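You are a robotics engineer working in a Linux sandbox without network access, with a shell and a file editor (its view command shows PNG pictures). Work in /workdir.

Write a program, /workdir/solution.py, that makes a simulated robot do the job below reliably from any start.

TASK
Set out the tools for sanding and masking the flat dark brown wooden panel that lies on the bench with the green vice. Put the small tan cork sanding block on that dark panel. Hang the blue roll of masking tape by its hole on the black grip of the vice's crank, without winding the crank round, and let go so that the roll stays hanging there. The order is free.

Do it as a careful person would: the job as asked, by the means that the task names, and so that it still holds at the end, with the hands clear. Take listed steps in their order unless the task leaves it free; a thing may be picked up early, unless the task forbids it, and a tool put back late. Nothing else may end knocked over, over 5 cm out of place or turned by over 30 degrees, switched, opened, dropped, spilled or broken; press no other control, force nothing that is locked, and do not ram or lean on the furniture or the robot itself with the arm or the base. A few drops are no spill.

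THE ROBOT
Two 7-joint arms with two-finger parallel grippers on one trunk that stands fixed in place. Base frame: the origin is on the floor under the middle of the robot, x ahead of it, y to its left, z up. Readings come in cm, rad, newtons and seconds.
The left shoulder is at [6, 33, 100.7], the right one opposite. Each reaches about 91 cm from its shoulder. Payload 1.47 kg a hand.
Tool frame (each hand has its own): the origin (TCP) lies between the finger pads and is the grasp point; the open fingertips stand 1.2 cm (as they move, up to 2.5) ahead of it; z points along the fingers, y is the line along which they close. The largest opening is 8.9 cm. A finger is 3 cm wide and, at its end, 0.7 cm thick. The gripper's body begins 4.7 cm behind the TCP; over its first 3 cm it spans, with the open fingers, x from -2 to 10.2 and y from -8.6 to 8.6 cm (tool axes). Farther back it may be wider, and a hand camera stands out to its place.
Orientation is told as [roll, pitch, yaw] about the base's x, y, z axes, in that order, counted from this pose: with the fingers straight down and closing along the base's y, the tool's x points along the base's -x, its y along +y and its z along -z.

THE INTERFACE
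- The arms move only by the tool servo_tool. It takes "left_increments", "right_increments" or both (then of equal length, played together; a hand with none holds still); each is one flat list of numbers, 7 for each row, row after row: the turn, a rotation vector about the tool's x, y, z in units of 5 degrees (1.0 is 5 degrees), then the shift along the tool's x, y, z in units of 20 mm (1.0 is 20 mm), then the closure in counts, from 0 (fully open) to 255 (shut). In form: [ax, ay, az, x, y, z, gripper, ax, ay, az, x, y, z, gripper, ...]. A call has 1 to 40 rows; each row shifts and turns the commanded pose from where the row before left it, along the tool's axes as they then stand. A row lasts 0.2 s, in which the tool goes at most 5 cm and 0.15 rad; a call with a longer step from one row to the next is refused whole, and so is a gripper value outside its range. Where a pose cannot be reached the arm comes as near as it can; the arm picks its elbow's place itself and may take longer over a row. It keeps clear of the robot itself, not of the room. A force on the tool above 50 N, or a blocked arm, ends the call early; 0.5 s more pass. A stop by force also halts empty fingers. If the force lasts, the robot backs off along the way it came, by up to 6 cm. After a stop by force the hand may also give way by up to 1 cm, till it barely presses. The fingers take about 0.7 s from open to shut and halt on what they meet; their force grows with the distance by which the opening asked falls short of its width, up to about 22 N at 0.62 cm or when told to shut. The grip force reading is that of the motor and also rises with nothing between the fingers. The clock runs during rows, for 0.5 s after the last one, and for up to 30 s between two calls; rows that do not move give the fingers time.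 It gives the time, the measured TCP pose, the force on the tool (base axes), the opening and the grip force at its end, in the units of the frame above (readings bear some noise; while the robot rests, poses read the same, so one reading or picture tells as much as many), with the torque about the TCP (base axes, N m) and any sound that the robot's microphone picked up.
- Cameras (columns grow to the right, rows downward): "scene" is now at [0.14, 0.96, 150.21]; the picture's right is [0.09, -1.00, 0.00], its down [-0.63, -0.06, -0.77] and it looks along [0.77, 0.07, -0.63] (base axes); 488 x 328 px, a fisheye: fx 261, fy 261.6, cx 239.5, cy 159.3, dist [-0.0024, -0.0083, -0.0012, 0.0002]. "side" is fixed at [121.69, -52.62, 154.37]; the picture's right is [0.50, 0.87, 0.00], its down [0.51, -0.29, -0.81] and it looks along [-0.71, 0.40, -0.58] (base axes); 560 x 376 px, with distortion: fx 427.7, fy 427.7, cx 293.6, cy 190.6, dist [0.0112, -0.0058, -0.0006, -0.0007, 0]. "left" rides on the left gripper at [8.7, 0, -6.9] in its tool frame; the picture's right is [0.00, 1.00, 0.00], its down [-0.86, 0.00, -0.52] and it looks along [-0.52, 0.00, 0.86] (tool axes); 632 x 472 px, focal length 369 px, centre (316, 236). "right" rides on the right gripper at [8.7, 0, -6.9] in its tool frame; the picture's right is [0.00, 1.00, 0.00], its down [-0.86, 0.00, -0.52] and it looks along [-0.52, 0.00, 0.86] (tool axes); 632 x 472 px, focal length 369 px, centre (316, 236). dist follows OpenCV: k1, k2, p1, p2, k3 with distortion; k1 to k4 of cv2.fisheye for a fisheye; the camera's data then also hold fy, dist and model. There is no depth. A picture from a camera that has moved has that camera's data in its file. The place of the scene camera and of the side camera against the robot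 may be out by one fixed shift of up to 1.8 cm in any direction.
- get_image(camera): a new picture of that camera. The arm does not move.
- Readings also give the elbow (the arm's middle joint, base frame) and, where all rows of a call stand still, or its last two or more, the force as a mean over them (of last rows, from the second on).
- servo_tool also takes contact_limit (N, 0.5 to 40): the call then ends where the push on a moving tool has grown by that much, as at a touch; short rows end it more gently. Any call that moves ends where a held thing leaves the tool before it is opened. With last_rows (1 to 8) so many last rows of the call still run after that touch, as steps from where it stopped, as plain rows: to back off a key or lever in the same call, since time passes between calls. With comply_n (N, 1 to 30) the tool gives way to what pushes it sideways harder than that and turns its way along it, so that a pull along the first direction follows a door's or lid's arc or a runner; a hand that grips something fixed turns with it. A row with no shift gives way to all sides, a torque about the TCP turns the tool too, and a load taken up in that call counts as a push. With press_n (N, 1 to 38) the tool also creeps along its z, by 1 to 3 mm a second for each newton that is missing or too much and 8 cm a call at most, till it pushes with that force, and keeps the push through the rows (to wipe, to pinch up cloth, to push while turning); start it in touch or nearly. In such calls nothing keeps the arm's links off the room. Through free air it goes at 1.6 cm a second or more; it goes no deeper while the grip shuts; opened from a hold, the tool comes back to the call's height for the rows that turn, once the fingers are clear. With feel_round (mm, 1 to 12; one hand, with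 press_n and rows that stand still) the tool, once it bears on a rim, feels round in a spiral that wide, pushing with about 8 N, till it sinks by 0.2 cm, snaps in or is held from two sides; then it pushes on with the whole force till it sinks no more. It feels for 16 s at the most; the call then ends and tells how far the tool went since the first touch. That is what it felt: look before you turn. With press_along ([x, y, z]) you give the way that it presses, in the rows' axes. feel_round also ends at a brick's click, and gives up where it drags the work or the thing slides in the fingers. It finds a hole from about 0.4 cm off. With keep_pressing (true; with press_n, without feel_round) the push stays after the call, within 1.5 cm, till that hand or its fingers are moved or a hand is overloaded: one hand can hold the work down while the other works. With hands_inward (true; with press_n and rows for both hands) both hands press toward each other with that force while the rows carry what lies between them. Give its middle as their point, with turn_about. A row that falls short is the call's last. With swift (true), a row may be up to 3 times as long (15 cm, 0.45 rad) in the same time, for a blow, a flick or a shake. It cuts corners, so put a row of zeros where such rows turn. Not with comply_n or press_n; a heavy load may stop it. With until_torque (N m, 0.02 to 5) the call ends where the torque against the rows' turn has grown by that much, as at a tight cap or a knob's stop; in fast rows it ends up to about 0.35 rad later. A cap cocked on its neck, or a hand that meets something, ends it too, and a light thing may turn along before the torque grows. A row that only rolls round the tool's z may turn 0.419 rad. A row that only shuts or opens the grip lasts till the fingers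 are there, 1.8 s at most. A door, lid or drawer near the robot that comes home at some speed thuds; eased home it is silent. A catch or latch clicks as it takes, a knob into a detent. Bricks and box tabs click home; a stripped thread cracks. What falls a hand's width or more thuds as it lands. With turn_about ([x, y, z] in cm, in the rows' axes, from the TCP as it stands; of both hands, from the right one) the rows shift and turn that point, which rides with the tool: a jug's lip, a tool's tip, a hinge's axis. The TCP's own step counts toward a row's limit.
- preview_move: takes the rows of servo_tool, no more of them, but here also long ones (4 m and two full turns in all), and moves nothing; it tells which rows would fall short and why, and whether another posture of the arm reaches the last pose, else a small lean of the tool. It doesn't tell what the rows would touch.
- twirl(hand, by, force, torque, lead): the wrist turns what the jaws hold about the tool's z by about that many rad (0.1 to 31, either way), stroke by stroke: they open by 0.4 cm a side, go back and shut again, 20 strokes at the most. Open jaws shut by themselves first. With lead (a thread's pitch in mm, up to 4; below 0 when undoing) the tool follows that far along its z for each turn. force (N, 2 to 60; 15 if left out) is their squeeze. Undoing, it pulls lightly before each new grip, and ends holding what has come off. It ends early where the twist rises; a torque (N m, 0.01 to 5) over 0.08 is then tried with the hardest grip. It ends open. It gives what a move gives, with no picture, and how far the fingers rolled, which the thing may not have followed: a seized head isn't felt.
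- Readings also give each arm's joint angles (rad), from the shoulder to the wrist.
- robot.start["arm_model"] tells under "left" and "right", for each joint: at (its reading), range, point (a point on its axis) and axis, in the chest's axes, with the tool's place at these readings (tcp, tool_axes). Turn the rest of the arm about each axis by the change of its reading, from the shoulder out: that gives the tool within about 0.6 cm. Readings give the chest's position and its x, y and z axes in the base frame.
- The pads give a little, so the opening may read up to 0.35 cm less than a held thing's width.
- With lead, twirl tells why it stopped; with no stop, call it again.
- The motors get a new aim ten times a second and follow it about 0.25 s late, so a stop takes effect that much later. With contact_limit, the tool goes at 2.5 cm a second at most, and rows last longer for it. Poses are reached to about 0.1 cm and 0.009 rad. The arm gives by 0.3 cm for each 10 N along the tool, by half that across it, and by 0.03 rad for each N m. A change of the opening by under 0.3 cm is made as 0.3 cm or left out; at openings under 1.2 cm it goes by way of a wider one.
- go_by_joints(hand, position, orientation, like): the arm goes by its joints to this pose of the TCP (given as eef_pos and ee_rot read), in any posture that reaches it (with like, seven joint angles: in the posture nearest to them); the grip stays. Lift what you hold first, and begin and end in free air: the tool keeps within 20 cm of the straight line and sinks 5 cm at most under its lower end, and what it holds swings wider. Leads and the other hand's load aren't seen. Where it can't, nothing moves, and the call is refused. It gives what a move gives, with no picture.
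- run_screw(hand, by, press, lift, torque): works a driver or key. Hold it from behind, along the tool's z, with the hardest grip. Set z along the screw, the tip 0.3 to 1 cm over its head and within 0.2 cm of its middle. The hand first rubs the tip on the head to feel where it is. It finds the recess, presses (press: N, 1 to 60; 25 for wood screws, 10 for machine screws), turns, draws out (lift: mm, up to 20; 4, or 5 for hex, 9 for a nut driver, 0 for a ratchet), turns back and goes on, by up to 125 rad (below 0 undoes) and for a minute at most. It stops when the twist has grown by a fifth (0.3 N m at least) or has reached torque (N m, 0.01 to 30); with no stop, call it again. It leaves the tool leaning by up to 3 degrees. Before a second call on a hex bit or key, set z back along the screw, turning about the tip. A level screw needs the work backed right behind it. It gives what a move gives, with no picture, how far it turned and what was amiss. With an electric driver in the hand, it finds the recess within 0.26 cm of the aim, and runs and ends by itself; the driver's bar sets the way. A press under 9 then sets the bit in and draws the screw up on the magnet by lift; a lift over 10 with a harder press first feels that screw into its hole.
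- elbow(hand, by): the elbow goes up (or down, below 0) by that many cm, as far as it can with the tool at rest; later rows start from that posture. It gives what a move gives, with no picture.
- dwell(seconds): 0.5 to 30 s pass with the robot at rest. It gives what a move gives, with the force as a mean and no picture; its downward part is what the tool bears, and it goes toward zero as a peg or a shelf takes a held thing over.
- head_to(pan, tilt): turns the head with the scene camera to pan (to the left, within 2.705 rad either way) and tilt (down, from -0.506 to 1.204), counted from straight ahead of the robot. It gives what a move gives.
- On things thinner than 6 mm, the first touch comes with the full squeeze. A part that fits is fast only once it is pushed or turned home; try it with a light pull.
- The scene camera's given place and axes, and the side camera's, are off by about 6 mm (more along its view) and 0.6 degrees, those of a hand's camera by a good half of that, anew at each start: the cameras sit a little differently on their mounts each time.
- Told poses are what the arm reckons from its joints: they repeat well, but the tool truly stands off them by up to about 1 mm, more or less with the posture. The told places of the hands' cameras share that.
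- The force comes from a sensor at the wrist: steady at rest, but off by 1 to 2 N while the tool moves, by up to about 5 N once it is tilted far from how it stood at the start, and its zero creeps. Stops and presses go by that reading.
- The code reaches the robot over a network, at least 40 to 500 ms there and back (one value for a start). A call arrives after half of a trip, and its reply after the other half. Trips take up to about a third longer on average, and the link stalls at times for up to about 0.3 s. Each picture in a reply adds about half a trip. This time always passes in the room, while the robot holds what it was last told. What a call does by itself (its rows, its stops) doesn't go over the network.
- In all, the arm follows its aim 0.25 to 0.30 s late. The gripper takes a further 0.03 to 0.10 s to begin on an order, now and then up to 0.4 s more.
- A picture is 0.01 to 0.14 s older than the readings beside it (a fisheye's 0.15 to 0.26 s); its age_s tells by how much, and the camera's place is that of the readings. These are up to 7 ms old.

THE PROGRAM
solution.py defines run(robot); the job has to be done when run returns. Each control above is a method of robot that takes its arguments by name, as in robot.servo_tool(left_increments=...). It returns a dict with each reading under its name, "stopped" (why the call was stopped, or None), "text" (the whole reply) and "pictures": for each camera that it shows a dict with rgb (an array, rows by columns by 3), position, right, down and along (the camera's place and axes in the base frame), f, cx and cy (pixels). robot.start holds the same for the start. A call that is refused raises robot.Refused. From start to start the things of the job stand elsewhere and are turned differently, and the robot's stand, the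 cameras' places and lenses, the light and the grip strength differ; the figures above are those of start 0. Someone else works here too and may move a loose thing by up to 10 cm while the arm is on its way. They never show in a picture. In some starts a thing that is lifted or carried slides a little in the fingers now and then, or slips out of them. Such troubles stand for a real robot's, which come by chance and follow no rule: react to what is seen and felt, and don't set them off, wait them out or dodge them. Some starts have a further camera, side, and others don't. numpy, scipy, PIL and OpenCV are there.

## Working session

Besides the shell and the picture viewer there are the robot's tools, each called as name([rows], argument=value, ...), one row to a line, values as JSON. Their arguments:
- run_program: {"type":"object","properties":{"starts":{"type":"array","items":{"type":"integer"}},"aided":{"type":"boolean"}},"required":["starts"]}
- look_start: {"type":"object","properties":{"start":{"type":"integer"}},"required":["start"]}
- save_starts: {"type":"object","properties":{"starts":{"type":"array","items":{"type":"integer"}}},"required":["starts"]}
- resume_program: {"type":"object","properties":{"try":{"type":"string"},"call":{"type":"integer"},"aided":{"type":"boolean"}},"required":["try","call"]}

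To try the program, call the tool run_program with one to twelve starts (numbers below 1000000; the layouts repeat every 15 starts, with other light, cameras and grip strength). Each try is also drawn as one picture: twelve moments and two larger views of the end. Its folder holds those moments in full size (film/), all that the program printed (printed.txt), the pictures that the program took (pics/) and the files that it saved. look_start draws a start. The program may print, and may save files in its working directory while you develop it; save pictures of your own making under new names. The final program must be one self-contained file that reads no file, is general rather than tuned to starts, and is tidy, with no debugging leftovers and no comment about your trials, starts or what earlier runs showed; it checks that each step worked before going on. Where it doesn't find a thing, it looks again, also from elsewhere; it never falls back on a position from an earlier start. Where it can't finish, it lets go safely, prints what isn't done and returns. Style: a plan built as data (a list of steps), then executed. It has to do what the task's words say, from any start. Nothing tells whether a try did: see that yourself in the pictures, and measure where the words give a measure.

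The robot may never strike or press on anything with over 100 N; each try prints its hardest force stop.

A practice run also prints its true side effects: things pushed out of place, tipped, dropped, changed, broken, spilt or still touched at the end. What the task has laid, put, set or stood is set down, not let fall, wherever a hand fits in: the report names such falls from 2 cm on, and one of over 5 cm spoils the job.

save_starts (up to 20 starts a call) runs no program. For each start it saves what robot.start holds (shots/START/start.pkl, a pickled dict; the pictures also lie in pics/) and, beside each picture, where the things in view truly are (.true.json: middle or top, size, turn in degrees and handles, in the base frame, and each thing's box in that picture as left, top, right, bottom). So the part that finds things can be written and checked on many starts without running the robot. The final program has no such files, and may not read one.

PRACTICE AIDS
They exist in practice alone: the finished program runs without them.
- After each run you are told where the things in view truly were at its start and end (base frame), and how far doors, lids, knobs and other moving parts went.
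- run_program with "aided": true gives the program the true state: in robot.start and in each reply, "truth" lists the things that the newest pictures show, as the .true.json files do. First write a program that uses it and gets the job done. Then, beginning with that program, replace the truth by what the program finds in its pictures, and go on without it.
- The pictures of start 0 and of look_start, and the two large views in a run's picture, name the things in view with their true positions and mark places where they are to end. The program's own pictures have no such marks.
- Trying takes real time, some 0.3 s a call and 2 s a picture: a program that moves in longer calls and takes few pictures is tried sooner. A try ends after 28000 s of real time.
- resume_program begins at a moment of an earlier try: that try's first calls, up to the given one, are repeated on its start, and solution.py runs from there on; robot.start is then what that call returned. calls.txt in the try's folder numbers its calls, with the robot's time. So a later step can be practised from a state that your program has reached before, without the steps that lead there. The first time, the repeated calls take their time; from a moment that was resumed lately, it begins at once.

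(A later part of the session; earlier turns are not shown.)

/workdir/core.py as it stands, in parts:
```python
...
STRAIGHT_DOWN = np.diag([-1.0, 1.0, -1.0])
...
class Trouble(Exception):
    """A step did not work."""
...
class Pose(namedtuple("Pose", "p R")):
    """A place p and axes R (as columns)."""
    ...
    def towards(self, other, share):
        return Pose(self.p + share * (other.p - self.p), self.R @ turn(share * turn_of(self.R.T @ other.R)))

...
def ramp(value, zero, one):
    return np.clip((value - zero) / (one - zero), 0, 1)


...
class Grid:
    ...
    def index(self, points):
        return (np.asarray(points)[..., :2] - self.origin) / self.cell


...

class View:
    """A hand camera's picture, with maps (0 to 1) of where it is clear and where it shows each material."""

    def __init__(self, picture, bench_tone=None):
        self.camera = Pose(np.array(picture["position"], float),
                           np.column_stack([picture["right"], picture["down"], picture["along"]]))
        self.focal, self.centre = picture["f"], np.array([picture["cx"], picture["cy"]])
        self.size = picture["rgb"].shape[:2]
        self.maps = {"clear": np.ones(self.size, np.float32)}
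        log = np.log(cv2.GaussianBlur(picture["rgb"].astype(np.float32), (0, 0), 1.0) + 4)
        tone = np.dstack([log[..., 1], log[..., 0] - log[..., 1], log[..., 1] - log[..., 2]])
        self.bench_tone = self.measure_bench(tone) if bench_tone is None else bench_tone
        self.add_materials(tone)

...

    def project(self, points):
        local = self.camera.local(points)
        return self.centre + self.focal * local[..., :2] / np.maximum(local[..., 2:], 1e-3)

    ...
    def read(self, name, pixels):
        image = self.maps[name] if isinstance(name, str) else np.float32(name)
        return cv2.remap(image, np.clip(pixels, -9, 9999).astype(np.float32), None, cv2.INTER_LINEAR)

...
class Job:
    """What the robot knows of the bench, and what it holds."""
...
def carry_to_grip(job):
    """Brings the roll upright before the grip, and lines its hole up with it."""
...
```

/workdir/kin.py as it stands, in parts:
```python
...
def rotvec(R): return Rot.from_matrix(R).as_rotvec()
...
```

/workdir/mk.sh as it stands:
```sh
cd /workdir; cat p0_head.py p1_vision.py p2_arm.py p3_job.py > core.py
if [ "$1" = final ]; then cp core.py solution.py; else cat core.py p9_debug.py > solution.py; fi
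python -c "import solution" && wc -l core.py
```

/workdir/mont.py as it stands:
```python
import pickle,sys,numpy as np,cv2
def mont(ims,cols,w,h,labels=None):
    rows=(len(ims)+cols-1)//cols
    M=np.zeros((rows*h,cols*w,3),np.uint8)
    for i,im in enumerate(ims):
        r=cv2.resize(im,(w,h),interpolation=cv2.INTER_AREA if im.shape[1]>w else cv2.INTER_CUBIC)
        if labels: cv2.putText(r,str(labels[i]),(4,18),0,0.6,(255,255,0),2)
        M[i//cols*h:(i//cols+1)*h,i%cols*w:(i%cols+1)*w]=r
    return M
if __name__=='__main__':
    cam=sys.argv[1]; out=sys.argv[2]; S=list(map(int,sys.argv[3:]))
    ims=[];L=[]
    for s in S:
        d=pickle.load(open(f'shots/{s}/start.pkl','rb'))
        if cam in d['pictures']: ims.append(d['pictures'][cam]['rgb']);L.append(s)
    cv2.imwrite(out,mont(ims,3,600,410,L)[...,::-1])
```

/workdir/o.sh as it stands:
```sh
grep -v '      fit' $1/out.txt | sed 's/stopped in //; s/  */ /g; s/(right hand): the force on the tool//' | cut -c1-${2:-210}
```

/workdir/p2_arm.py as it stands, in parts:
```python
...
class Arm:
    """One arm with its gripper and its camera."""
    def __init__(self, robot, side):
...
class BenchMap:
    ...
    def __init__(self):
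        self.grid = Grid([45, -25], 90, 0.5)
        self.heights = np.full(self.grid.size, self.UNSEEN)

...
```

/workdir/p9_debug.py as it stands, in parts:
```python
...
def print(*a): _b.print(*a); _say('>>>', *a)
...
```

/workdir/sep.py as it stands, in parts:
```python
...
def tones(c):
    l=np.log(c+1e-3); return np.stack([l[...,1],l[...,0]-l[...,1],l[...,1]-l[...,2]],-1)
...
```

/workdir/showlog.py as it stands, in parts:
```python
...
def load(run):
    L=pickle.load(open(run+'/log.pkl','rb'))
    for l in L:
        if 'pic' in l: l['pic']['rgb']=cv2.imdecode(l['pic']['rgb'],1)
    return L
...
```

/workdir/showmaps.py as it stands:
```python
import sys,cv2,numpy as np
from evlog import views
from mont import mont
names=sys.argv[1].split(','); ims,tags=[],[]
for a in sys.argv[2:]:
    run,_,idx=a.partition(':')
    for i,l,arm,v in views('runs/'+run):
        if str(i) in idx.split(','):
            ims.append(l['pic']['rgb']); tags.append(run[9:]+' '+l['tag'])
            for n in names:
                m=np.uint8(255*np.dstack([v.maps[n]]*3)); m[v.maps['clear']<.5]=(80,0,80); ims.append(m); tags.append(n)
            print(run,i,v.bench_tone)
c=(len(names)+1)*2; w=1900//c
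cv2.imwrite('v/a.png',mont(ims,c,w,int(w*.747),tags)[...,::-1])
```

View /workdir/v/a.png

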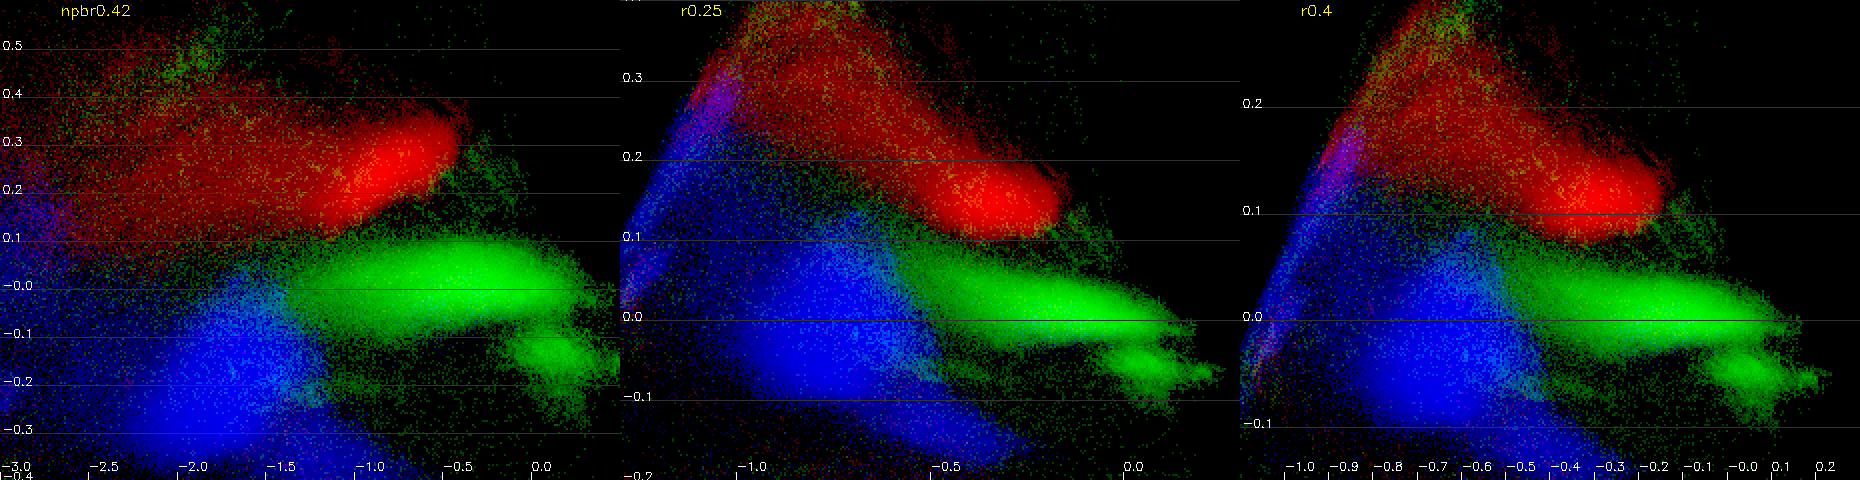

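```bash
cd /workdir && python - <<'E'
import re
s=open('p1_vision.py').read()
old=s[s.index('        log = np.log(cv2.GaussianBlur'):s.index('    def project(self, points):')]
new='''        rgb = cv2.GaussianBlur(picture["rgb"].astype(np.float32), (0, 0), 1.0)
        self.bench_colour = self.measure_bench(rgb) if bench_colour is None else bench_colour
        self.add_materials(rgb)

    @staticmethod
    def measure_bench(rgb):
        """The bench top's colour: the picture's commonest light warm one."""
        colours = rgb[::4, ::4].reshape(-1, 3)
        light, red, yellow = tones(colours, 4)
        warm = (red > 0.05) & (red < 0.45) & (yellow > 0.08) & (yellow < 0.6)
        if warm.mean() < 0.1:
            raise Trouble("the bench is not in view")
        return np.median(colours[warm & (light > np.percentile(light[warm], 95) - 0.25)], axis=0)

    def add_materials(self, rgb):
        """All tones are counted from the colour that the bench has in a shadow of the same depth."""
        light, _, tan = tones(rgb, 60) - tones(self.bench_colour, 60)[:, None, None]
        tan = tan - 0.14 * light ** 2
        light, red, yellow = tones(rgb, 4) - tones(self.bench_colour, 4)[:, None, None]
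        blue = ramp(-red - yellow, 0.55, 0.85) * ramp(-yellow, 0.35, 0.55)
        green = ramp(-red, 0.3, 0.5) * ramp(yellow, -0.25, -0.12)
        neutral = ramp(np.abs(red + 0.15), 0.3, 0.2) * ramp(np.abs(yellow + 0.2), 0.5, 0.35)
        shade = np.clip(-light, 0, 1.3)
        red, yellow = red - 0.12 * shade, yellow - 0.38 * shade ** 2
        warm = ramp(light, -0.08, -0.2) * ramp(red, -0.12, -0.06)
        self.maps.update(
            blue=blue, green=green, dark=ramp(light, -0.6, -1.2), block=warm * ramp(tan, 0.015, 0.095),
            bright=np.maximum.reduce([blue, ramp(red, 0.35, 0.55), ramp(yellow, 0.5, 0.7)]),
            cork=warm * ramp(tan, 0.035, 0.075) * ramp(tan, 0.3, 0.22) * ramp(red, 0.25, 0.15) * ramp(light, -1.5, -1.2),
            walnut=(ramp(light, -0.4, -0.65) * ramp(yellow - red, 0.0, -0.15)
                    * ramp(red, -0.2, -0.1) * ramp(red, 0.5, 0.35)),
            black=ramp(light, -0.65, -0.95) * np.maximum(neutral, ramp(light, -2.2, -2.6) * (1 - green)),
            other=1 - ramp(np.abs(yellow), 0.1 + 0.1 * shade, 0.06 + 0.1 * shade) * ramp(np.abs(red), 0.09, 0.05))

'''
s=s.replace(old,new).replace('def __init__(self, picture, bench_tone=None)','def __init__(self, picture, bench_colour=None)')
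s=s.replace('''class View:''','''def tones(rgb, offset):
    """Brightness, redness and yellowness as logarithms; the offset keeps the ratios steady in the dark."""
    r, g, b = np.moveaxis(np.log(rgb + offset), -1, 0)
    return np.array([g, r - g, g - b])


class View:''')
open('p1_vision.py','w').write(s)
s=open('p2_arm.py').read().replace('bench_tone','bench_colour'); open('p2_arm.py','w').write(s)
for f in('showmaps.py',): s=open(f).read().replace('bench_tone','bench_colour'); open(f,'w').write(s)
E
cp core.py core_old.py; sh mk.sh; python showmaps.py block,cork 013_start112:17,22,29 013_start113:15,20,25,26 013_start109:39
```

```text
1143 core.py
013_start112 17 [250.91 213.09 168.2 ]
013_start112 22 [250.91 213.09 168.2 ]
013_start112 29 [250.91 213.09 168.2 ]
013_start113 15 [200.88 164.2  123.09]
013_start113 20 [200.88 164.2  123.09]
013_start113 25 [200.88 164.2  123.09]
013_start113 26 [200.88 164.2  123.09]
013_start109 39 [215.93 192.06 153.63]
```

View /workdir/v/a.png

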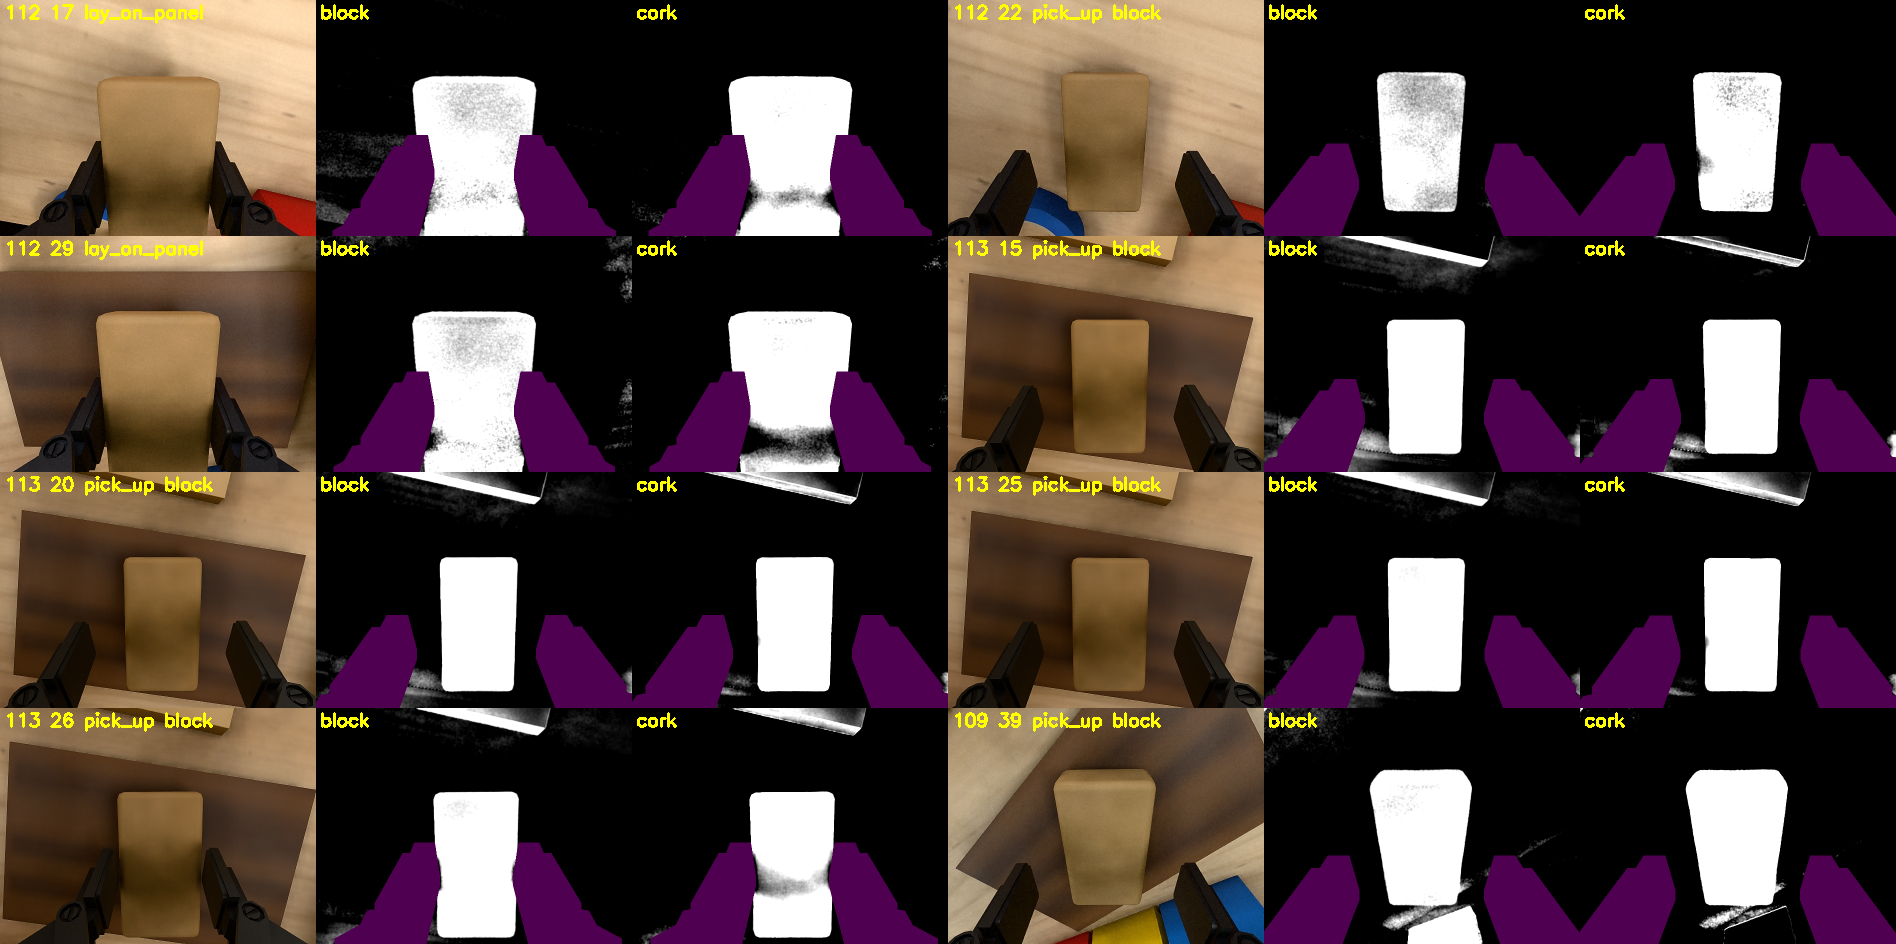

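```bash
cd /workdir && sh o.sh runs/013_start109 190 | grep -v ' look \| survey' | sed -n '/== locate roll/,$p' | head -42; echo; sh o.sh runs/013_start113 190 | grep -v ' look \| survey' | sed -n '/== locate roll/,$p' | head -50; cat kin.py | head -60
```

```text
== locate roll 6.6
 swing True t=82.1 r p=[ 45.32 -42.95 118.99] yl=[-0.25 0.65] q=[-0.78 -0.76 0.34 2.26 0.43 0.98 -0.33] F=[-0.1, 0.1, 0.0] w=8.88 
== choose_arm roll 6.9
== pick_up roll 7.0
 grasp right 0.0 [ 51.57 -48.9 90.8 ] [-0.17 0. ] 4.6 [-0. -4.58 1.55]
 grip 4.6 4.64
 move t=88.0 r p=[ 51.56 -48.83 100.74] yl=[-0.17 -0. ] q=[-0.85 0.02 0.53 1.9 -0.01 1.22 -0.15] F=[0.1, -0.1, 0.2] w=4.64 err [-0.01 0.07 -0.06] top 119.0
 move t=89.9 r p=[ 51.34 -48.81 94.58] yl=[-0.17 -0. ] q=[-0.84 0.07 0.51 2.04 -0.04 1.05 -0.13] F=[0.0, -0.2, 0.2] w=4.64 err [-0.16 0.02 -0.02] top 94.6
 move t=91.4 r p=[ 51.51 -48.84 94.3 ] yl=[-0.17 0. ] q=[-0.84 0.07 0.51 2.04 -0.04 1.04 -0.13] F=[0.1, 0.0, -0.2] w=4.64 err [ 0.04 -0.01 0. ] top 94.3
 move t=93.6 r p=[ 51.51 -48.87 90.77] yl=[-0.17 -0. ] q=[-0.83 0.12 0.5 2.09 -0.07 0.95 -0.11] F=[0.1, -0.1, 0.1] w=4.64 err [ 0.04 -0.04 -0.03] top 90.8
 grip 0 1.92
 move t=96.4 r p=[ 51.55 -48.85 93.38] yl=[-0.17 0. ] q=[-0.82 0.09 0.5 2.05 -0.05 1.02 -0.12] F=[-0.1, -0.1, -0.8] w=1.92 err [0.04 0.02 0.1 ] top 93.3
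 hold [ 0.09 -4.37 1.54] tilt -0.0
== carry_to_grip 7.3
 move t=105.8 r p=[ 38.39 -16.55 98.74] yl=[-0.8 1.56] q=[-0.51 -0.91 1.6 2.53 -0.7 1.1 2.18] F=[-0.2, -0.1, -1.2] w=1.92 err [-0.05 0.04 -0.08] top 100.4
 hold [ 0.06 -4.32 1.36] tilt -0.01
 move t=107.3 r p=[ 38.6 -16.65 98.86] yl=[-0.79 1.57] q=[-0.51 -0.92 1.6 2.53 -0.7 1.09 2.19] F=[-0.1, 0.0, -1.2] w=1.92 err [0. 0.03 0.01] top 98.9
== hang_on_grip 8.1
 move t=111.0 r p=[ 43.67 -21.89 98.86] yl=[-0.79 1.56] q=[-0.66 -0.95 1.53 2.61 -0.85 0.87 2.25] F=[-0.3, 0.0, -1.2] w=1.92 err [-0.04 -0. 0.01] top 98.9
 hold [ 0.07 -4.3 1.41] tilt -0.01
 move t=114.1 r p=[ 43.83 -21.79 97.28] yl=[-0.79 1.56] q=[-0.7 -0.96 1.59 2.6 -0.84 0.86 2.29] F=[0.1, 0.2, 0.9] w=1.92 row 10  changed by as much as was asked; the err [-0.01 -0.09 0.98] t
 grip 4.0 3.92
 move t=118.4 r p=[ 37.84 -15.73 97.28] yl=[-0.79 1.56] q=[-0.53 -0.93 1.67 2.51 -0.66 1.11 2.2 ] F=[-0.2, 0.0, -0.2] w=3.92 err [-0.03 -0. 0. ] top 97.3
== check_hanging 8.1
== check_on_panel 8.2
 move t=125.9 r p=[ 19.49 -27.94 102.19] yl=[-0.86 1.35] q=[ 0.69 -1.16 1.05 2.88 -0.33 1.71 1.88] F=[0.0, 0.2, 0.0] w=3.92 err [ -9.85 51.21 -16.8 ] top 119.0
 move t=127.4 r p=[ 19.49 -27.94 102.19] yl=[-0.86 1.35] q=[ 0.69 -1.16 1.05 2.88 -0.33 1.71 1.88] F=[-0.2, 0.1, 0.0] w=3.92 err [ -9.85 51.21 -16.8 ] top 119.0
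>>> While trying to see that the block still lies on the panel: the right arm fell short of its aim
== locate panel 9.2
 move t=128.8 r p=[ 19.5 -27.94 102.19] yl=[-0.86 1.35] q=[ 0.69 -1.16 1.05 2.88 -0.33 1.71 1.88] F=[-0.1, 0.1, 0.0] w=3.92 err [ -9.73 50.42 -16.8 ] top 119.0
 move t=130.2 r p=[ 19.49 -27.94 102.19] yl=[-0.86 1.35] q=[ 0.69 -1.16 1.05 2.88 -0.33 1.71 1.88] F=[-0.1, 0.2, -0.1] w=3.92 err [ -9.74 50.42 -16.8 ] top 119.0
>>> While trying to put the cork block on the dark panel: the right arm fell short of its aim
== locate panel 10.2
 move t=135.8 r p=[ 56.78 -11.6 129.16] yl=[0.4 0.8] q=[ 1.08 -0.27 -0.56 1.71 -0.26 0.87 0.17] F=[-0.1, -0.1, 0.3] w=3.92 err [ 0.1 -0.09 0.02] top 129.1
 swing True t=137.5 r p=[ 56.68 -11.5 129.16] yl=[0.4 0.8] q=[ 0.42 -0.23 -0.01 1.72 -0. 0.85 0. ] F=[-0.1, 0.1, 0.2] w=3.92 
 grip 8.88 8.88
 swing True t=141.0 r p=[ 60.8 -38.5 129.16] yl=[-0.1 0.8] q=[-0.11 -0.23 0.01 1.72 0.01 0.85 -0.01] F=[-0.2, 0.1, 0.5] w=8.88 
 swing True t=143.4 r p=[ 51.42 -64.13 129.2 ] yl=[-0.6 0.8] q=[-0.57 -0.23 -0.03 1.71 0. 0.85 -0.01] F=[0.0, 0.3, 0.2] w=8.88 
 swing True t=148.7 r p=[ 39.51 -43.3 129.16] yl=[-0.3 0.8] q=[-1.85 -0.62 0.56 1.57 -2.18 -1.52 2.4 ] F=[-0.1, 0.2, 0.1] w=8.88 
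 swing True t=151.2 r p=[ 39.48 -22.56 129.16] yl=[0.3 0.8] q=[-1.06 -0.55 0.54 1.54 -2.33 -1.43 2.49] F=[0.0, 0.1, 0.3] w=8.88 
 swing True t=156.5 r p=[ 76.67 -25.79 127.38] yl=[0.1 0.9] q=[ 0.06 0.28 0.05 1.24 -0.03 0.72 0.01] F=[0.0, 0.2, 0.1] w=8.88 
 swing True t=158.6 r p=[ 71.39 -60.79 127.42] yl=[-0.4 0.9] q=[-0.4 0.28 -0. 1.24 0.01 0.72 -0.01] F=[-0.1, -0.1, 0.0] w=8.88 

== locate roll 13.6
 swing True t=139.7 r p=[ 51.69 -17.35 119.03] yl=[0.33 0.65] q=[-0.21 -0.48 0.42 2.08 0.34 0.87 -0.24] F=[-0.1, 0.4, 0.2] w=8.88 
== choose_arm roll 13.9
== pick_up roll 14.0
 grasp right 0.0 [ 62.04 -17.68 90.8 ] [0.87 0. ] 4.6 [ 0. -4.58 1.55]
 grip 4.6 4.6
 move t=145.4 r p=[ 62.13 -17.69 100.75] yl=[0.87 0. ] q=[-0.08 0.4 0.45 1.44 -0.17 1.34 -0.5 ] F=[-0.1, -0.6, 0.1] w=4.6 err [ 0.09 -0.01 -0.05] top 119.0
 move t=146.9 r p=[ 62.15 -17.63 94.65] yl=[ 0.87 -0. ] q=[-0.09 0.43 0.43 1.58 -0.19 1.18 -0.48] F=[-0.1, 0.3, 0.2] w=4.6 err [-0.04 -0.03 0.05] top 94.6
 move t=148.1 r p=[ 62.23 -17.61 94.34] yl=[ 0.87 -0. ] q=[-0.08 0.43 0.43 1.58 -0.19 1.17 -0.48] F=[0.0, 0.2, -0.1] w=4.6 err [-0.02 -0. 0.04] top 94.3
 move t=150.1 r p=[ 62.26 -17.59 90.72] yl=[ 0.87 -0. ] q=[-0.08 0.46 0.42 1.64 -0.21 1.08 -0.47] F=[-0.3, 0.2, -0.2] w=4.6 err [ 0.01 0.02 -0.08] top 90.8
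 grip 0 2.05
 move t=152.6 r p=[ 62.24 -17.52 93.26] yl=[0.88 0. ] q=[-0.08 0.44 0.43 1.6 -0.2 1.14 -0.49] F=[-0.2, 0.2, -1.1] w=2.05 err [0.01 0.02 0.01] top 93.2
 hold [ 0.08 -4.4 1.46] tilt 0.01
== carry_to_grip 14.3
 move t=160.3 r p=[33.86 5.37 98.75] yl=[0. 1.58] q=[-0.26 -1.67 1.65 2.56 0.22 0.33 1.47] F=[-0.3, 1.0, -0.3] w=2.05 err [ 0.08 0.02 -0.06] top 99.4
 hold [ 0.05 -4.37 1.41] tilt 0.0
 move t=161.4 r p=[33.86 5.35 98.93] yl=[0. 1.57] q=[-0.26 -1.66 1.64 2.56 0.21 0.33 1.46] F=[-0.3, 0.7, -0.5] w=2.05 err [ 0.03 -0.03 0.08] top 98.9
== hang_on_grip 14.8
 move t=163.5 r p=[35.73 5.42 98.88] yl=[0.01 1.57] q=[-0.31 -1.99 1.69 2.48 0.95 0.45 0.93] F=[-0.3, 1.1, -0.6] w=2.05 err [-5.4 0. 0.03] top 98.9
 grip 0 2.05
 move t=165.7 r p=[33.86 5.38 98.84] yl=[0.01 1.57] q=[-0.24 -1.93 1.69 2.51 0.79 0.44 1.04] F=[-0.4, 1.0, -0.3] w=2.05 err [ 0.03 0. -0.01] top 98.9
>>> While trying to hang the roll of tape on the crank's grip: the right arm fell short of its aim
 grip 0 2.05
 move t=173.4 r p=[ 62.8 -10.65 93.2 ] yl=[0.46 0.01] q=[ 0.01 0.55 0.48 1.46 -0.26 1.2 0.07] F=[-0.1, 0.5, -0.9] w=2.0 err [ 0.05 -0.08 0.04] top 107.5
 hold [ 0.02 -4.39 1.92] tilt 0.0
 move t=174.5 r p=[ 62.76 -10.55 93.15] yl=[ 0.46 -0.01] q=[ 0.03 0.56 0.47 1.44 -0.27 1.22 0.08] F=[0.0, 0.1, -0.9] w=2.0 err [-0.02 0.02 -0.02] top 93.2
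 move t=176.4 r p=[ 62.73 -10.45 91.21] yl=[0.46 0. ] q=[-0.01 0.57 0.51 1.49 -0.29 1.16 0.1 ] F=[0.0, 0.3, 0.2] w=2.0 row 6  changed by as much as was asked; the err [-0.05 0.12 1.04] top 9
 grip 4.0 3.92
 move t=178.9 r p=[ 62.74 -10.54 99.22] yl=[0.46 0. ] q=[ 0.01 0.53 0.52 1.32 -0.26 1.36 0.07] F=[0.1, 0.2, -0.5] w=3.92 err [ 0. -0.08 0.01] top 99.2
== measure_grip 15.5
== locate roll 15.5
 move t=181.9 r p=[ 54.29 -9.66 118.96] yl=[0.45 0.65] q=[-0.12 -0.29 0.49 1.93 0.23 0.83 -0.16] F=[0.0, 0.8, -0.1] w=3.92 err [ 0.05 0.02 -0.03] top 119.0
 swing True t=183.4 r p=[ 54.26 -9.71 118.99] yl=[0.45 0.65] q=[ 0.44 -0.26 0.01 1.95 0.01 0.8 -0. ] F=[0.2, 0.6, 0.5] w=3.92 
 grip 8.88 8.88
== choose_arm roll 15.8
== pick_up roll 15.9
 grasp right 0.0 [ 62.13 -10.8 90.8 ] [0.35 0. ] 4.6 [ 0. -4.58 1.55]
 grip 4.6 4.55
 move t=189.0 r p=[ 62.04 -10.81 100.83] yl=[0.35 0. ] q=[ 0.38 0.45 -0.01 1.32 0.01 1.36 0.02] F=[0.1, 0.4, 0.5] w=4.55 err [-0.09 -0.01 0.03] top 118.9
 move t=190.6 r p=[ 62.15 -10.78 94.63] yl=[ 0.35 -0.01] q=[ 0.38 0.48 -0.01 1.45 0. 1.22 0.03] F=[-0.3, 0.1, 0.0] w=4.55 err [-0.04 0.03 0.03] top 94.6
 move t=191.7 r p=[ 62.35 -10.88 94.28] yl=[0.34 0. ] q=[ 0.38 0.48 -0.01 1.47 0.01 1.19 0.03] F=[-0.5, 0.3, 0.1] w=4.55 err [ 0.08 -0.05 -0.02] top 94.3
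 move t=193.6 r p=[ 62.2 -10.83 90.73] yl=[ 0.35 -0. ] q=[ 0.38 0.5 -0.01 1.53 -0. 1.11 0.03] F=[0.0, 0.0, 0.2] w=4.55 err [-0.07 0. -0.07] top 90.8
 grip 0 2.05
 move t=196.2 r p=[ 62.25 -10.83 93.32] yl=[0.35 0. ] q=[ 0.38 0.48 -0. 1.49 -0.01 1.17 0.03] F=[-0.4, 0.0, -1.0] w=2.05 err [0.04 0. 0.06] top 93.3
 hold [ 0.16 -4.41 1.47] tilt 0.01
== carry_to_grip 16.1
 move t=203.1 r p=[33.7 5.25 98.87] yl=[0.01 1.57] q=[-0.27 -1.16 1.56 2.5 -0.92 0.51 2.29] F=[-0.5, 0.9, -0.2] w=2.05 err [-0.07 -0.09 0.13] top 99.3
 hold [ 0.2 -4.39 1.52] tilt -0.01
 move t=204.4 r p=[33.81 5.33 98.7 ] yl=[0. 1.56] q=[-0.28 -1.14 1.56 2.5 -0.91 0.51 2.27] F=[-0.6, 0.9, -0.4] w=2.05 err [ 0.09 -0.02 -0.01] top 98.7
== hang_on_grip 16.5
import numpy as np
from scipy.spatial.transform import Rotation as Rot
UP=np.array([0.,0.,1.])
DOWN_POSE=np.diag([-1.,1.,-1.])
def unit(v):
    v=np.asarray(v,float); return v/np.linalg.norm(v)
def turn(axis,a):
    x,y,z=axis; K=np.array([[0,-z,y],[z,0,-x],[-y,x,0.]])
    return np.eye(3)+np.sin(a)*K+(1-np.cos(a))*K@K
def heading(a): return np.array([np.cos(a),np.sin(a),0.])
def leaning(yaw,lean):
    h=heading(yaw); z=np.sin(lean)*h-np.cos(lean)*UP; x=np.cos(lean)*h+np.sin(lean)*UP
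    return np.column_stack([x,np.cross(z,x),z])
def rotvec(R): return Rot.from_matrix(R).as_rotvec()
class Arm:
    def __init__(s,start,hand):
        m=start['arm_model'][hand]; c=np.array(start['chest position']); A=np.array(start['chest axes']).T
        s.at=np.array(m['at']); s.lo,s.hi=np.array(m['range']).T
        s.point=np.array(m['point'])@A.T+c; s.axis=np.array([unit(a) for a in m['axis']])@A.T
        s.tcp=A@np.array(m['tcp'])+c; s.R=Rot.from_matrix(A@np.array(m['tool_axes']).T).as_matrix()
        s.shoulder=s.point[0]
    def fk(s,q):
        R=np.eye(3); t=np.zeros(3); P=np.zeros((7,3)); W=np.zeros((7,3))
        for i in range(7):
            P[i]=R@s.point[i]+t; W[i]=R@s.axis[i]
            R=R@turn(s.axis[i],q[i]-s.at[i]); t=P[i]-R@s.point[i]
        return R@s.tcp+t,R@s.R,P,W
    def ik(s,p,R,q,rest=None,margin=0.08,iters=60):
        q=np.array(q,float)
        for k in range(iters):
            pc,Rc,P,W=s.fk(q)
            e=np.r_[(p-pc)/30,rotvec(R@Rc.T)]
            if np.abs(e).max()<1e-3 and (rest is None or k>8): return q
            J=np.vstack([np.cross(W,pc-P).T/30,W.T])
            Ji=J.T@np.linalg.inv(J@J.T+(1e-4+0.02*min(1,e@e))*np.eye(6))
            d=Ji@e
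            if rest is not None and k<20: d+=(np.eye(7)-Ji@J)@(rest-q)*0.3
            q=np.clip(q+d*min(1,0.5/np.abs(d).max()),s.lo+margin,s.hi-margin)
        return None
def pose_of(r,hand):
    return np.array(r[hand+'_eef_pos']), Rot.from_euler('xyz',r[hand+'_ee_rot']).as_matrix()@DOWN_POSE
def project(pic,P):
    d=np.asarray(P,float)-pic['position']; x,y,z=d@pic['right'],d@pic['down'],d@pic['along']
    if pic.get('model')=='fisheye':
        r=np.hypot(x,y)+1e-9; t=np.arctan2(r,z); k=pic['dist']; t2=t*t
        s=t*(1+t2*(k[0]+t2*(k[1]+t2*(k[2]+t2*k[3]))))/r; s=np.where(t<1.4,s,1e3)
    else: s=1/np.maximum(z,1e-3)
    return np.stack([pic['cx']+pic['f']*x*s,pic['cy']+pic.get('fy',pic['f'])*y*s],-1)
```

```bash
cd /workdir && cat > evpost.py <<'E'
import glob,re,pickle,numpy as np,kin,sys
np.set_printoptions(precision=2,suppress=True,linewidth=200)
S=pickle.load(open('shots/0/start.pkl','rb')); A=kin.Arm(S,'right')
print(A.lo,A.hi,A.point[:2])
for run in sorted(glob.glob('runs/0*_start*')):
    if int(run[5:8])<int(sys.argv[1]) or not glob.glob(run+'/out.txt'): continue
    t=open(run+'/out.txt').read()
    for m in re.finditer(r'== carry_to_grip',t):
        pre=re.findall(r'yl=\[(.*?)\] q=\[(.*?)\]',t[:m.start()])[-1]
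        qs=re.findall(r'q=\[(.*?)\]',t[m.start():])[:5]
        q0=np.array(pre[1].split(),float); q=np.array(qs[0].split(),float); q2=np.array(qs[2].split(),float)
        p,R,P,W=A.fk(q)
        print(run[5:].ljust(13),'yaw',pre[0].split()[0].rjust(5),'q3 %5.2f'%q0[2],p[:2].round(0),q,'elbow',P[3].round(0),'margin %.2f'%min((q2-A.lo).min(),(A.hi-q2).min()))
E
python evpost.py 8 | sort -t'[' -k2,2
```

```text
 [  6.   -33.   100.69]]
011_start19   yaw -0.35 q3 -0.07 [ 32. -41.] [ 0.7  -1.81 -0.6   3.16 -1.32  1.53  1.2 ] elbow [-15. -54.  98.] margin 0.70
011_start19   yaw -0.35 q3  0.53 [ 32. -44.] [ 0.32 -1.7  -0.66  3.16 -1.24  1.22  0.95] elbow [-21. -45. 101.] margin 1.00
010_start14   yaw -0.53 q3 -0.06 [ 38. -16.] [ 0.94  0.11  0.26  2.44 -1.22  1.83  2.6 ] elbow [ 10. -26. 129.] margin 0.49
013_start119  yaw -0.52 q3 -0.06 [ 38. -16.] [-0.5  -0.94  1.62  2.54 -0.68  1.09  2.19] elbow [-12. -17. 118.] margin 0.54
011_start19   yaw -0.53 q3 -0.08 [ 38. -17.] [ 1.23  0.07 -0.02  2.49 -1.23  1.79  2.6 ] elbow [  9. -26. 130.] margin 0.47
011_start29   yaw -0.52 q3 -0.06 [ 38. -17.] [-0.53 -0.81  1.63  2.52 -0.78  1.17  2.26] elbow [-10. -18. 121.] margin 0.56
009_start4    yaw -0.36 q3  0.54 [ 39. -16.] [-0.51 -0.93  1.6   2.52 -0.69  1.1   2.16] elbow [-12. -17. 118.] margin 0.56
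013_start109  yaw -0.17 q3  0.50 [ 39. -16.] [-0.51 -0.91  1.6   2.53 -0.7   1.1   2.18] elbow [-12. -17. 119.] margin 0.55
[-3.05 -2.02 -3.05 -0.05 -3.05 -1.66 -3.05] [3.05 2.06 3.05 3.16 3.05 3.11 3.05] [[  6.   -33.   100.69]
010_start8    yaw  1.05 q3  0.40 [33.  6.] [ 1.34  0.67  0.18  2.09  1.46 -1.65 -0.4 ] elbow [ 10. -11. 120.] margin 0.24
013_start105  yaw -0.69 q3 -0.07 [33. 11.] [ 1.12  0.29  0.41  2.24 -1.69  1.64  2.5 ] elbow [ 10. -20. 127.] margin 0.56
013_start113  yaw  0.35 q3 -0.00 [34.  5.] [-0.27 -1.16  1.56  2.5  -0.92  0.51  2.29] elbow [-18. -21. 112.] margin 0.47
013_start113  yaw  0.88 q3  0.43 [34.  5.] [-0.26 -1.67  1.65  2.56  0.22  0.33  1.47] elbow [-21. -20.  97.] margin 0.03
011_start23   yaw  0.88 q3  0.43 [34.  6.] [ 1.66  0.68 -0.18  2.12  1.56 -1.46 -0.35] elbow [  5. -11. 120.] margin 0.32
011_start15   yaw -0.87 q3 -0.07 [34. 10.] [ 1.02  0.28  0.5   2.26 -1.71  1.64  2.5 ] elbow [ 10. -21. 128.] margin 0.57
011_start22   yaw  0.35 q3  0.60 [34. 10.] [ 0.73  0.33  0.81  2.28 -1.78  1.71  2.48] elbow [ 13. -22. 127.] margin 0.60
011_start25   yaw  0.35 q3  0.10 [34. 10.] [ 0.45  0.49  1.13  2.28 -1.89  1.89  2.44] elbow [ 18. -22. 125.] margin 0.65
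013_start112  yaw   -0. q3  0.81 [34. 10.] [ 0.74  0.37  0.82  2.25 -1.77  1.77  2.49] elbow [ 14. -21. 127.] margin 0.61
009_start0    yaw -0.69 q3 -0.07 [34. 11.] [ 1.17  0.28  0.35  2.23 -1.67  1.62  2.48] elbow [  9. -20. 127.] margin 0.57
009_start10   yaw  4.71 q3  0.03 [34. 11.] [ 1.21  0.27  0.3   2.22 -1.66  1.6   2.48] elbow [  9. -21. 128.] margin 0.58
010_start6    yaw  1.05 q3 -0.02 [34. 11.] [ 0.56  0.43  1.02  2.24 -1.82  1.84  2.44] elbow [ 16. -21. 126.] margin 0.64
010_start7    yaw  0.18 q3  0.65 [34. 11.] [ 0.84  0.35  0.71  2.22 -1.74  1.75  2.48] elbow [ 13. -20. 127.] margin 0.61
013_start115  yaw -1.04 q3 -0.10 [34. 11.] [ 1.03  0.3   0.49  2.23 -1.7   1.66  2.49] elbow [ 11. -21. 127.] margin 0.57
009_start1    yaw  0.35 q3 -0.01 [34. 15.] [ 0.88  0.47  0.69  2.07 -1.81  1.76  2.41] elbow [ 14. -18. 125.] margin 0.67
009_start5    yaw  1.05 q3 -0.01 [34. 15.] [ 0.53  0.71  1.14  2.11 -2.04  2.03  2.33] elbow [ 22. -18. 121.] margin 0.77
010_start12   yaw  0.52 q3  0.01 [34. 15.] [ 0.66  0.6   0.97  2.08 -1.92  1.93  2.37] elbow [ 18. -18. 123.] margin 0.72
010_start9    yaw -0.35 q3 -0.06 [34. 15.] [ 0.36  1.14  1.43  2.15 -2.46  2.35  2.07] elbow [ 29. -19. 112.] margin 0.51
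011_start16   yaw  0.35 q3 -0.01 [34. 15.] [ 0.82  0.51  0.78  2.07 -1.82  1.81  2.41] elbow [ 15. -18. 124.] margin 0.67
013_start106  yaw  0.35 q3 -0.01 [34. 15.] [ 0.99  0.44  0.56  2.07 -1.77  1.71  2.43] elbow [ 13. -18. 125.] margin 0.64
011_start28   yaw  0.17 q3  0.13 [39. 10.] [ 0.9   0.31  0.51  2.22 -1.8   1.59  2.48] elbow [ 12. -21. 127.] margin 0.59
013_start118  yaw  1.05 q3  0.02 [39. 10.] [ 0.7   0.34  0.7   2.23 -1.86  1.61  2.47] elbow [ 14. -22. 127.] margin 0.61
009_start3    yaw  0.35 q3 -0.04 [39. 11.] [ 0.69  0.37  0.74  2.2  -1.85  1.67  2.46] elbow [ 15. -21. 127.] margin 0.63
010_start13   yaw  0.17 q3 -0.01 [39. 11.] [ 0.83  0.31  0.57  2.22 -1.83  1.59  2.47] elbow [ 13. -21. 127.] margin 0.60
010_start13   yaw  0.52 q3 -0.01 [39. 11.] [ 0.83  0.31  0.57  2.22 -1.83  1.58  2.47] elbow [ 13. -21. 127.] margin 0.61
010_start11   yaw  0.87 q3  0.01 [39. 15.] [ 1.13  0.41  0.29  2.03 -1.77  1.55  2.42] elbow [ 12. -18. 126.] margin 0.65
```

```bash
cd /workdir && cat evroute.py; cat > simik.py <<'E'
import glob,re,pickle,sys,numpy as np,kin,core
from core import *
from showlog import load
np.set_printoptions(precision=2,suppress=True,linewidth=200)
S=pickle.load(open('shots/0/start.pkl','rb')); K=kin.Arm(S,'right')
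class R: start=S
def follow(q,poses,gain=0.0):
    q=np.array(q,float); worst=9; low6=9
    for h in poses:
        for k in range(4):
            pc,Rc,P,W=K.fk(q); e=np.r_[(h.p-pc)/30,kin.rotvec(h.R@Rc.T)]
            J=np.vstack([np.cross(W,pc-P).T/30,W.T]); Ji=J.T@np.linalg.inv(J@J.T+1e-3*np.eye(6))
            x=(q-(K.lo+K.hi)/2)/(K.hi-K.lo)*2
            q=np.clip(q+Ji@e-(np.eye(7)-Ji@J)@x**3*gain,K.lo,K.hi)
        worst=min(worst,(q-K.lo).min(),(K.hi-q).min()); low6=min(low6,q[5])
    return q,worst,low6
def cases(first=8):
  for run in sorted(glob.glob('runs/0*_start*')):
    if int(run[5:8])<first or not glob.glob(run+'/out.txt'): continue
    t=open(run+'/out.txt').read(); maps=[l for l in load(run) if l['tag']=='map']
    for m in re.finditer(r'== carry_to_grip',t):
        l=maps[len(re.findall(r'  grasp ',t[:m.start()]))-1]
        q0=np.array(re.findall(r'q=\[(.*?)\]',t[:m.start()])[-1].split(),float); q1=np.array(re.findall(r'q=\[(.*?)\]',t[m.start():])[0].split(),float)
        job=Job(R()); job.arm=job.right; job.map.heights=np.float64(l['heights']); job.things={k:Pose(*v) for k,v in l['things'].items() if k!='roll'}
        job.held='roll'; job.hold=Pose(np.array([0,-4.4,1.5]),np.diag([1.,-1,-1]))
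        p,Rm,_,_=K.fk(q0); job.arm.reading={'right_eef_pos':p,'right_ee_rot':Rotation.from_matrix(Rm@STRAIGHT_DOWN).as_euler('xyz'),'right_width':2.0}
        yield run,job,q0,q1
def carry(job):
    got=[]; job.arm.move=lambda *p,**k: got.extend(p); job.measure_hold=lambda:None
    job.arm.raise_elbow=lambda *a:None
    carry_to_grip(job); path=[job.arm.pose]+got
    return [a.towards(b,s) for a,b in zip(path,path[1:]) for s in(.33,.67,1)]
if __name__=='__main__':
  for run,job,q0,q1 in cases(11):
    P=carry(job); print(run[5:].ljust(13),q1,'top %.0f'%max(h.p[2] for h in P),*[(lambda r:f'| {r[0]} {r[1]:.2f} {r[2]:.2f}')(follow(q0,P,g)) for g in(0,.03)])
E
python simik.py
```

```text
import sys,glob,pickle,numpy as np,core
from core import *
np.set_printoptions(precision=1,suppress=True,linewidth=200)
class R:
    start=pickle.load(open('shots/0/start.pkl','rb'))
def setpose(a,h,w):
    a.reading={a.side+'_eef_pos':h.p,a.side+'_ee_rot':Rotation.from_matrix(h.R@STRAIGHT_DOWN).as_euler('xyz'),a.side+'_width':w}
def cases(runs):
  for run in runs:
    for l in pickle.load(open(run+'/log.pkl','rb')):
        if l['tag']!='map': continue
        j=Job(R()); j.map.heights=np.round(np.float64(l['heights']),1); j.things={k:Pose(*v) for k,v in l['things'].items()}
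        j.arm=j.right; yield run,j,l
if __name__=='__main__':
  tops={'roll':[],'block':[]}
  for run,j,l in cases(sys.argv[1:]):
    name='roll' if l['opening']<5 else 'block'
    _,g=j.best_grasp(name,[j.right]); h=g.hand
    j.held,j.hold=name,g.hold; del j.things[name]
    setpose(j.arm,h.raised(2.5),HANDLING[name].width)
    if name=='roll': goal=j.hand_at_grip(BESIDE_GRIP,0.4)
    else: goal=j.best_place(j.arm,name,j.hold,list(panel_spots(j.things['panel'])),j.obstacles(89.8))[1].raised(2.5)
    out=[]; j.arm.move=lambda *p,**k: out.extend(p)
    j.travel(goal)
    P=np.array([p.times(j.hold).p for p in out]); tops[name].append(P[:,2].max())
    print(run[5:],name,np.array(yaw_and_lean(h.R)),'top %.1f'%P[:,2].max(),'len %.0f'%np.linalg.norm(np.diff(P,axis=0),axis=1).sum(),P[::2,2])
  print({k:np.mean(v) for k,v in tops.items()})
011_start15   [ 1.02  0.28  0.5   2.26 -1.71  1.64  2.5 ] top 113 | [ 0.9   0.3   0.62  2.25 -1.73  1.67  2.49] 0.57 0.87 | [ 0.87  0.31  0.66  2.25 -1.73  1.68  2.48] 0.57 0.87
011_start16   [ 0.82  0.51  0.78  2.07 -1.82  1.81  2.41] top 99 | [ 0.96  0.45  0.61  2.06 -1.77  1.74  2.42] 0.63 0.67 | [ 0.94  0.46  0.64  2.06 -1.77  1.75  2.42] 0.63 0.67
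011_start19   [ 0.32 -1.7  -0.66  3.16 -1.24  1.22  0.95] top 99 | [-0.43 -1.92  1.67  2.59  0.45  0.93  1.26] 0.11 0.93 | [-0.45 -1.62  1.63  2.61  0.09  0.86  1.55] 0.24 0.86
011_start19   [ 0.7  -1.81 -0.6   3.16 -1.32  1.53  1.2 ] top 99 | [-0.45 -1.55  1.62  2.61 -0.    0.85  1.62] 0.22 0.85 | [-0.46 -1.43  1.6   2.61 -0.16  0.86  1.75] 0.22 0.86
011_start19   [ 1.23  0.07 -0.02  2.49 -1.23  1.79  2.6 ] top 99 | [-0.45 -1.58  1.62  2.61  0.04  0.85  1.59] 0.22 0.85 | [-0.46 -1.44  1.61  2.61 -0.15  0.86  1.74] 0.22 0.86
011_start22   [ 0.73  0.33  0.81  2.28 -1.78  1.71  2.48] top 99 | [-0.37 -1.62  1.61  2.39  0.08  0.36  1.56] 0.41 0.18 | [-0.37 -1.59  1.61  2.39  0.    0.36  1.61] 0.43 0.18
011_start23   [ 1.66  0.68 -0.18  2.12  1.56 -1.46 -0.35] top 99 | [-0.25 -1.87  1.68  2.52  0.68  0.42  1.12] 0.15 0.05 | [-0.25 -1.8   1.67  2.53  0.55  0.38  1.21] 0.19 0.05
011_start25   [ 0.45  0.49  1.13  2.28 -1.89  1.89  2.44] top 99 | [-0.43 -0.92  1.71  2.3  -1.11  0.74  2.37] 0.55 0.25 | [-0.4  -1.09  1.64  2.32 -0.92  0.6   2.27] 0.54 0.25
011_start28   [ 0.9   0.31  0.51  2.22 -1.8   1.59  2.48] top 99 | [ 0.57  0.4   0.87  2.23 -1.88  1.71  2.45] 0.61 0.37 | [ 0.55  0.41  0.89  2.23 -1.89  1.72  2.44] 0.61 0.37
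011_start29   [-0.53 -0.81  1.63  2.52 -0.78  1.17  2.26] top 99 | [-0.47 -1.57  1.62  2.58  0.02  0.88  1.6 ] 0.24 0.88 | [-0.48 -1.43  1.61  2.58 -0.15  0.89  1.75] 0.24 0.88
013_start105  [ 1.12  0.29  0.41  2.24 -1.69  1.64  2.5 ] top 100 | [ 1.08  0.28  0.45  2.24 -1.69  1.64  2.49] 0.56 0.81 | [ 0.99  0.3   0.54  2.24 -1.7   1.66  2.49] 0.57 0.80
013_start106  [ 0.99  0.44  0.56  2.07 -1.77  1.71  2.43] top 99 | [ 0.93  0.45  0.64  2.08 -1.79  1.73  2.42] 0.63 0.43 | [ 0.9   0.45  0.66  2.08 -1.8   1.74  2.42] 0.63 0.43
013_start109  [-0.51 -0.91  1.6   2.53 -0.7   1.1   2.18] top 100 | [-0.45 -1.92  1.65  2.56  0.44  0.96  1.27] 0.11 0.96 | [-0.47 -1.61  1.63  2.58  0.08  0.88  1.56] 0.25 0.88
013_start112  [ 0.74  0.37  0.82  2.25 -1.77  1.77  2.49] top 99 | [-0.37 -1.64  1.61  2.36  0.12  0.42  1.53] 0.39 0.30 | [-0.37 -1.59  1.61  2.36  0.01  0.42  1.61] 0.42 0.30
013_start113  [-0.26 -1.67  1.65  2.56  0.22  0.33  1.47] top 100 | [-0.25 -1.81  1.68  2.54  0.58  0.38  1.2 ] 0.21 0.01 | [-0.25 -1.76  1.67  2.54  0.47  0.36  1.27] 0.24 0.01
013_start113  [-0.27 -1.16  1.56  2.5  -0.92  0.51  2.29] top 99 | [-0.27 -1.16  1.56  2.5  -0.9   0.51  2.27] 0.44 0.40 | [-0.27 -1.23  1.55  2.51 -0.8   0.46  2.2 ] 0.43 0.38
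013_start115  [ 1.03  0.3   0.49  2.23 -1.7   1.66  2.49] top 111 | [ 1.01  0.29  0.51  2.24 -1.7   1.65  2.49] 0.57 1.01 | [ 0.99  0.3   0.54  2.24 -1.7   1.66  2.49] 0.57 1.01
013_start118  [ 0.7   0.34  0.7   2.23 -1.86  1.61  2.47] top 100 | [-0.54 -1.41  1.59  2.32 -0.5   0.3   1.98] 0.56 -0.06 | [-0.54 -1.45  1.59  2.33 -0.42  0.29  1.92] 0.56 -0.06
013_start119  [-0.5  -0.94  1.62  2.54 -0.68  1.09  2.19] top 99 | [-0.46 -1.57  1.62  2.59  0.02  0.87  1.61] 0.24 0.87 | [-0.47 -1.43  1.61  2.59 -0.15  0.88  1.75] 0.24 0.87
```

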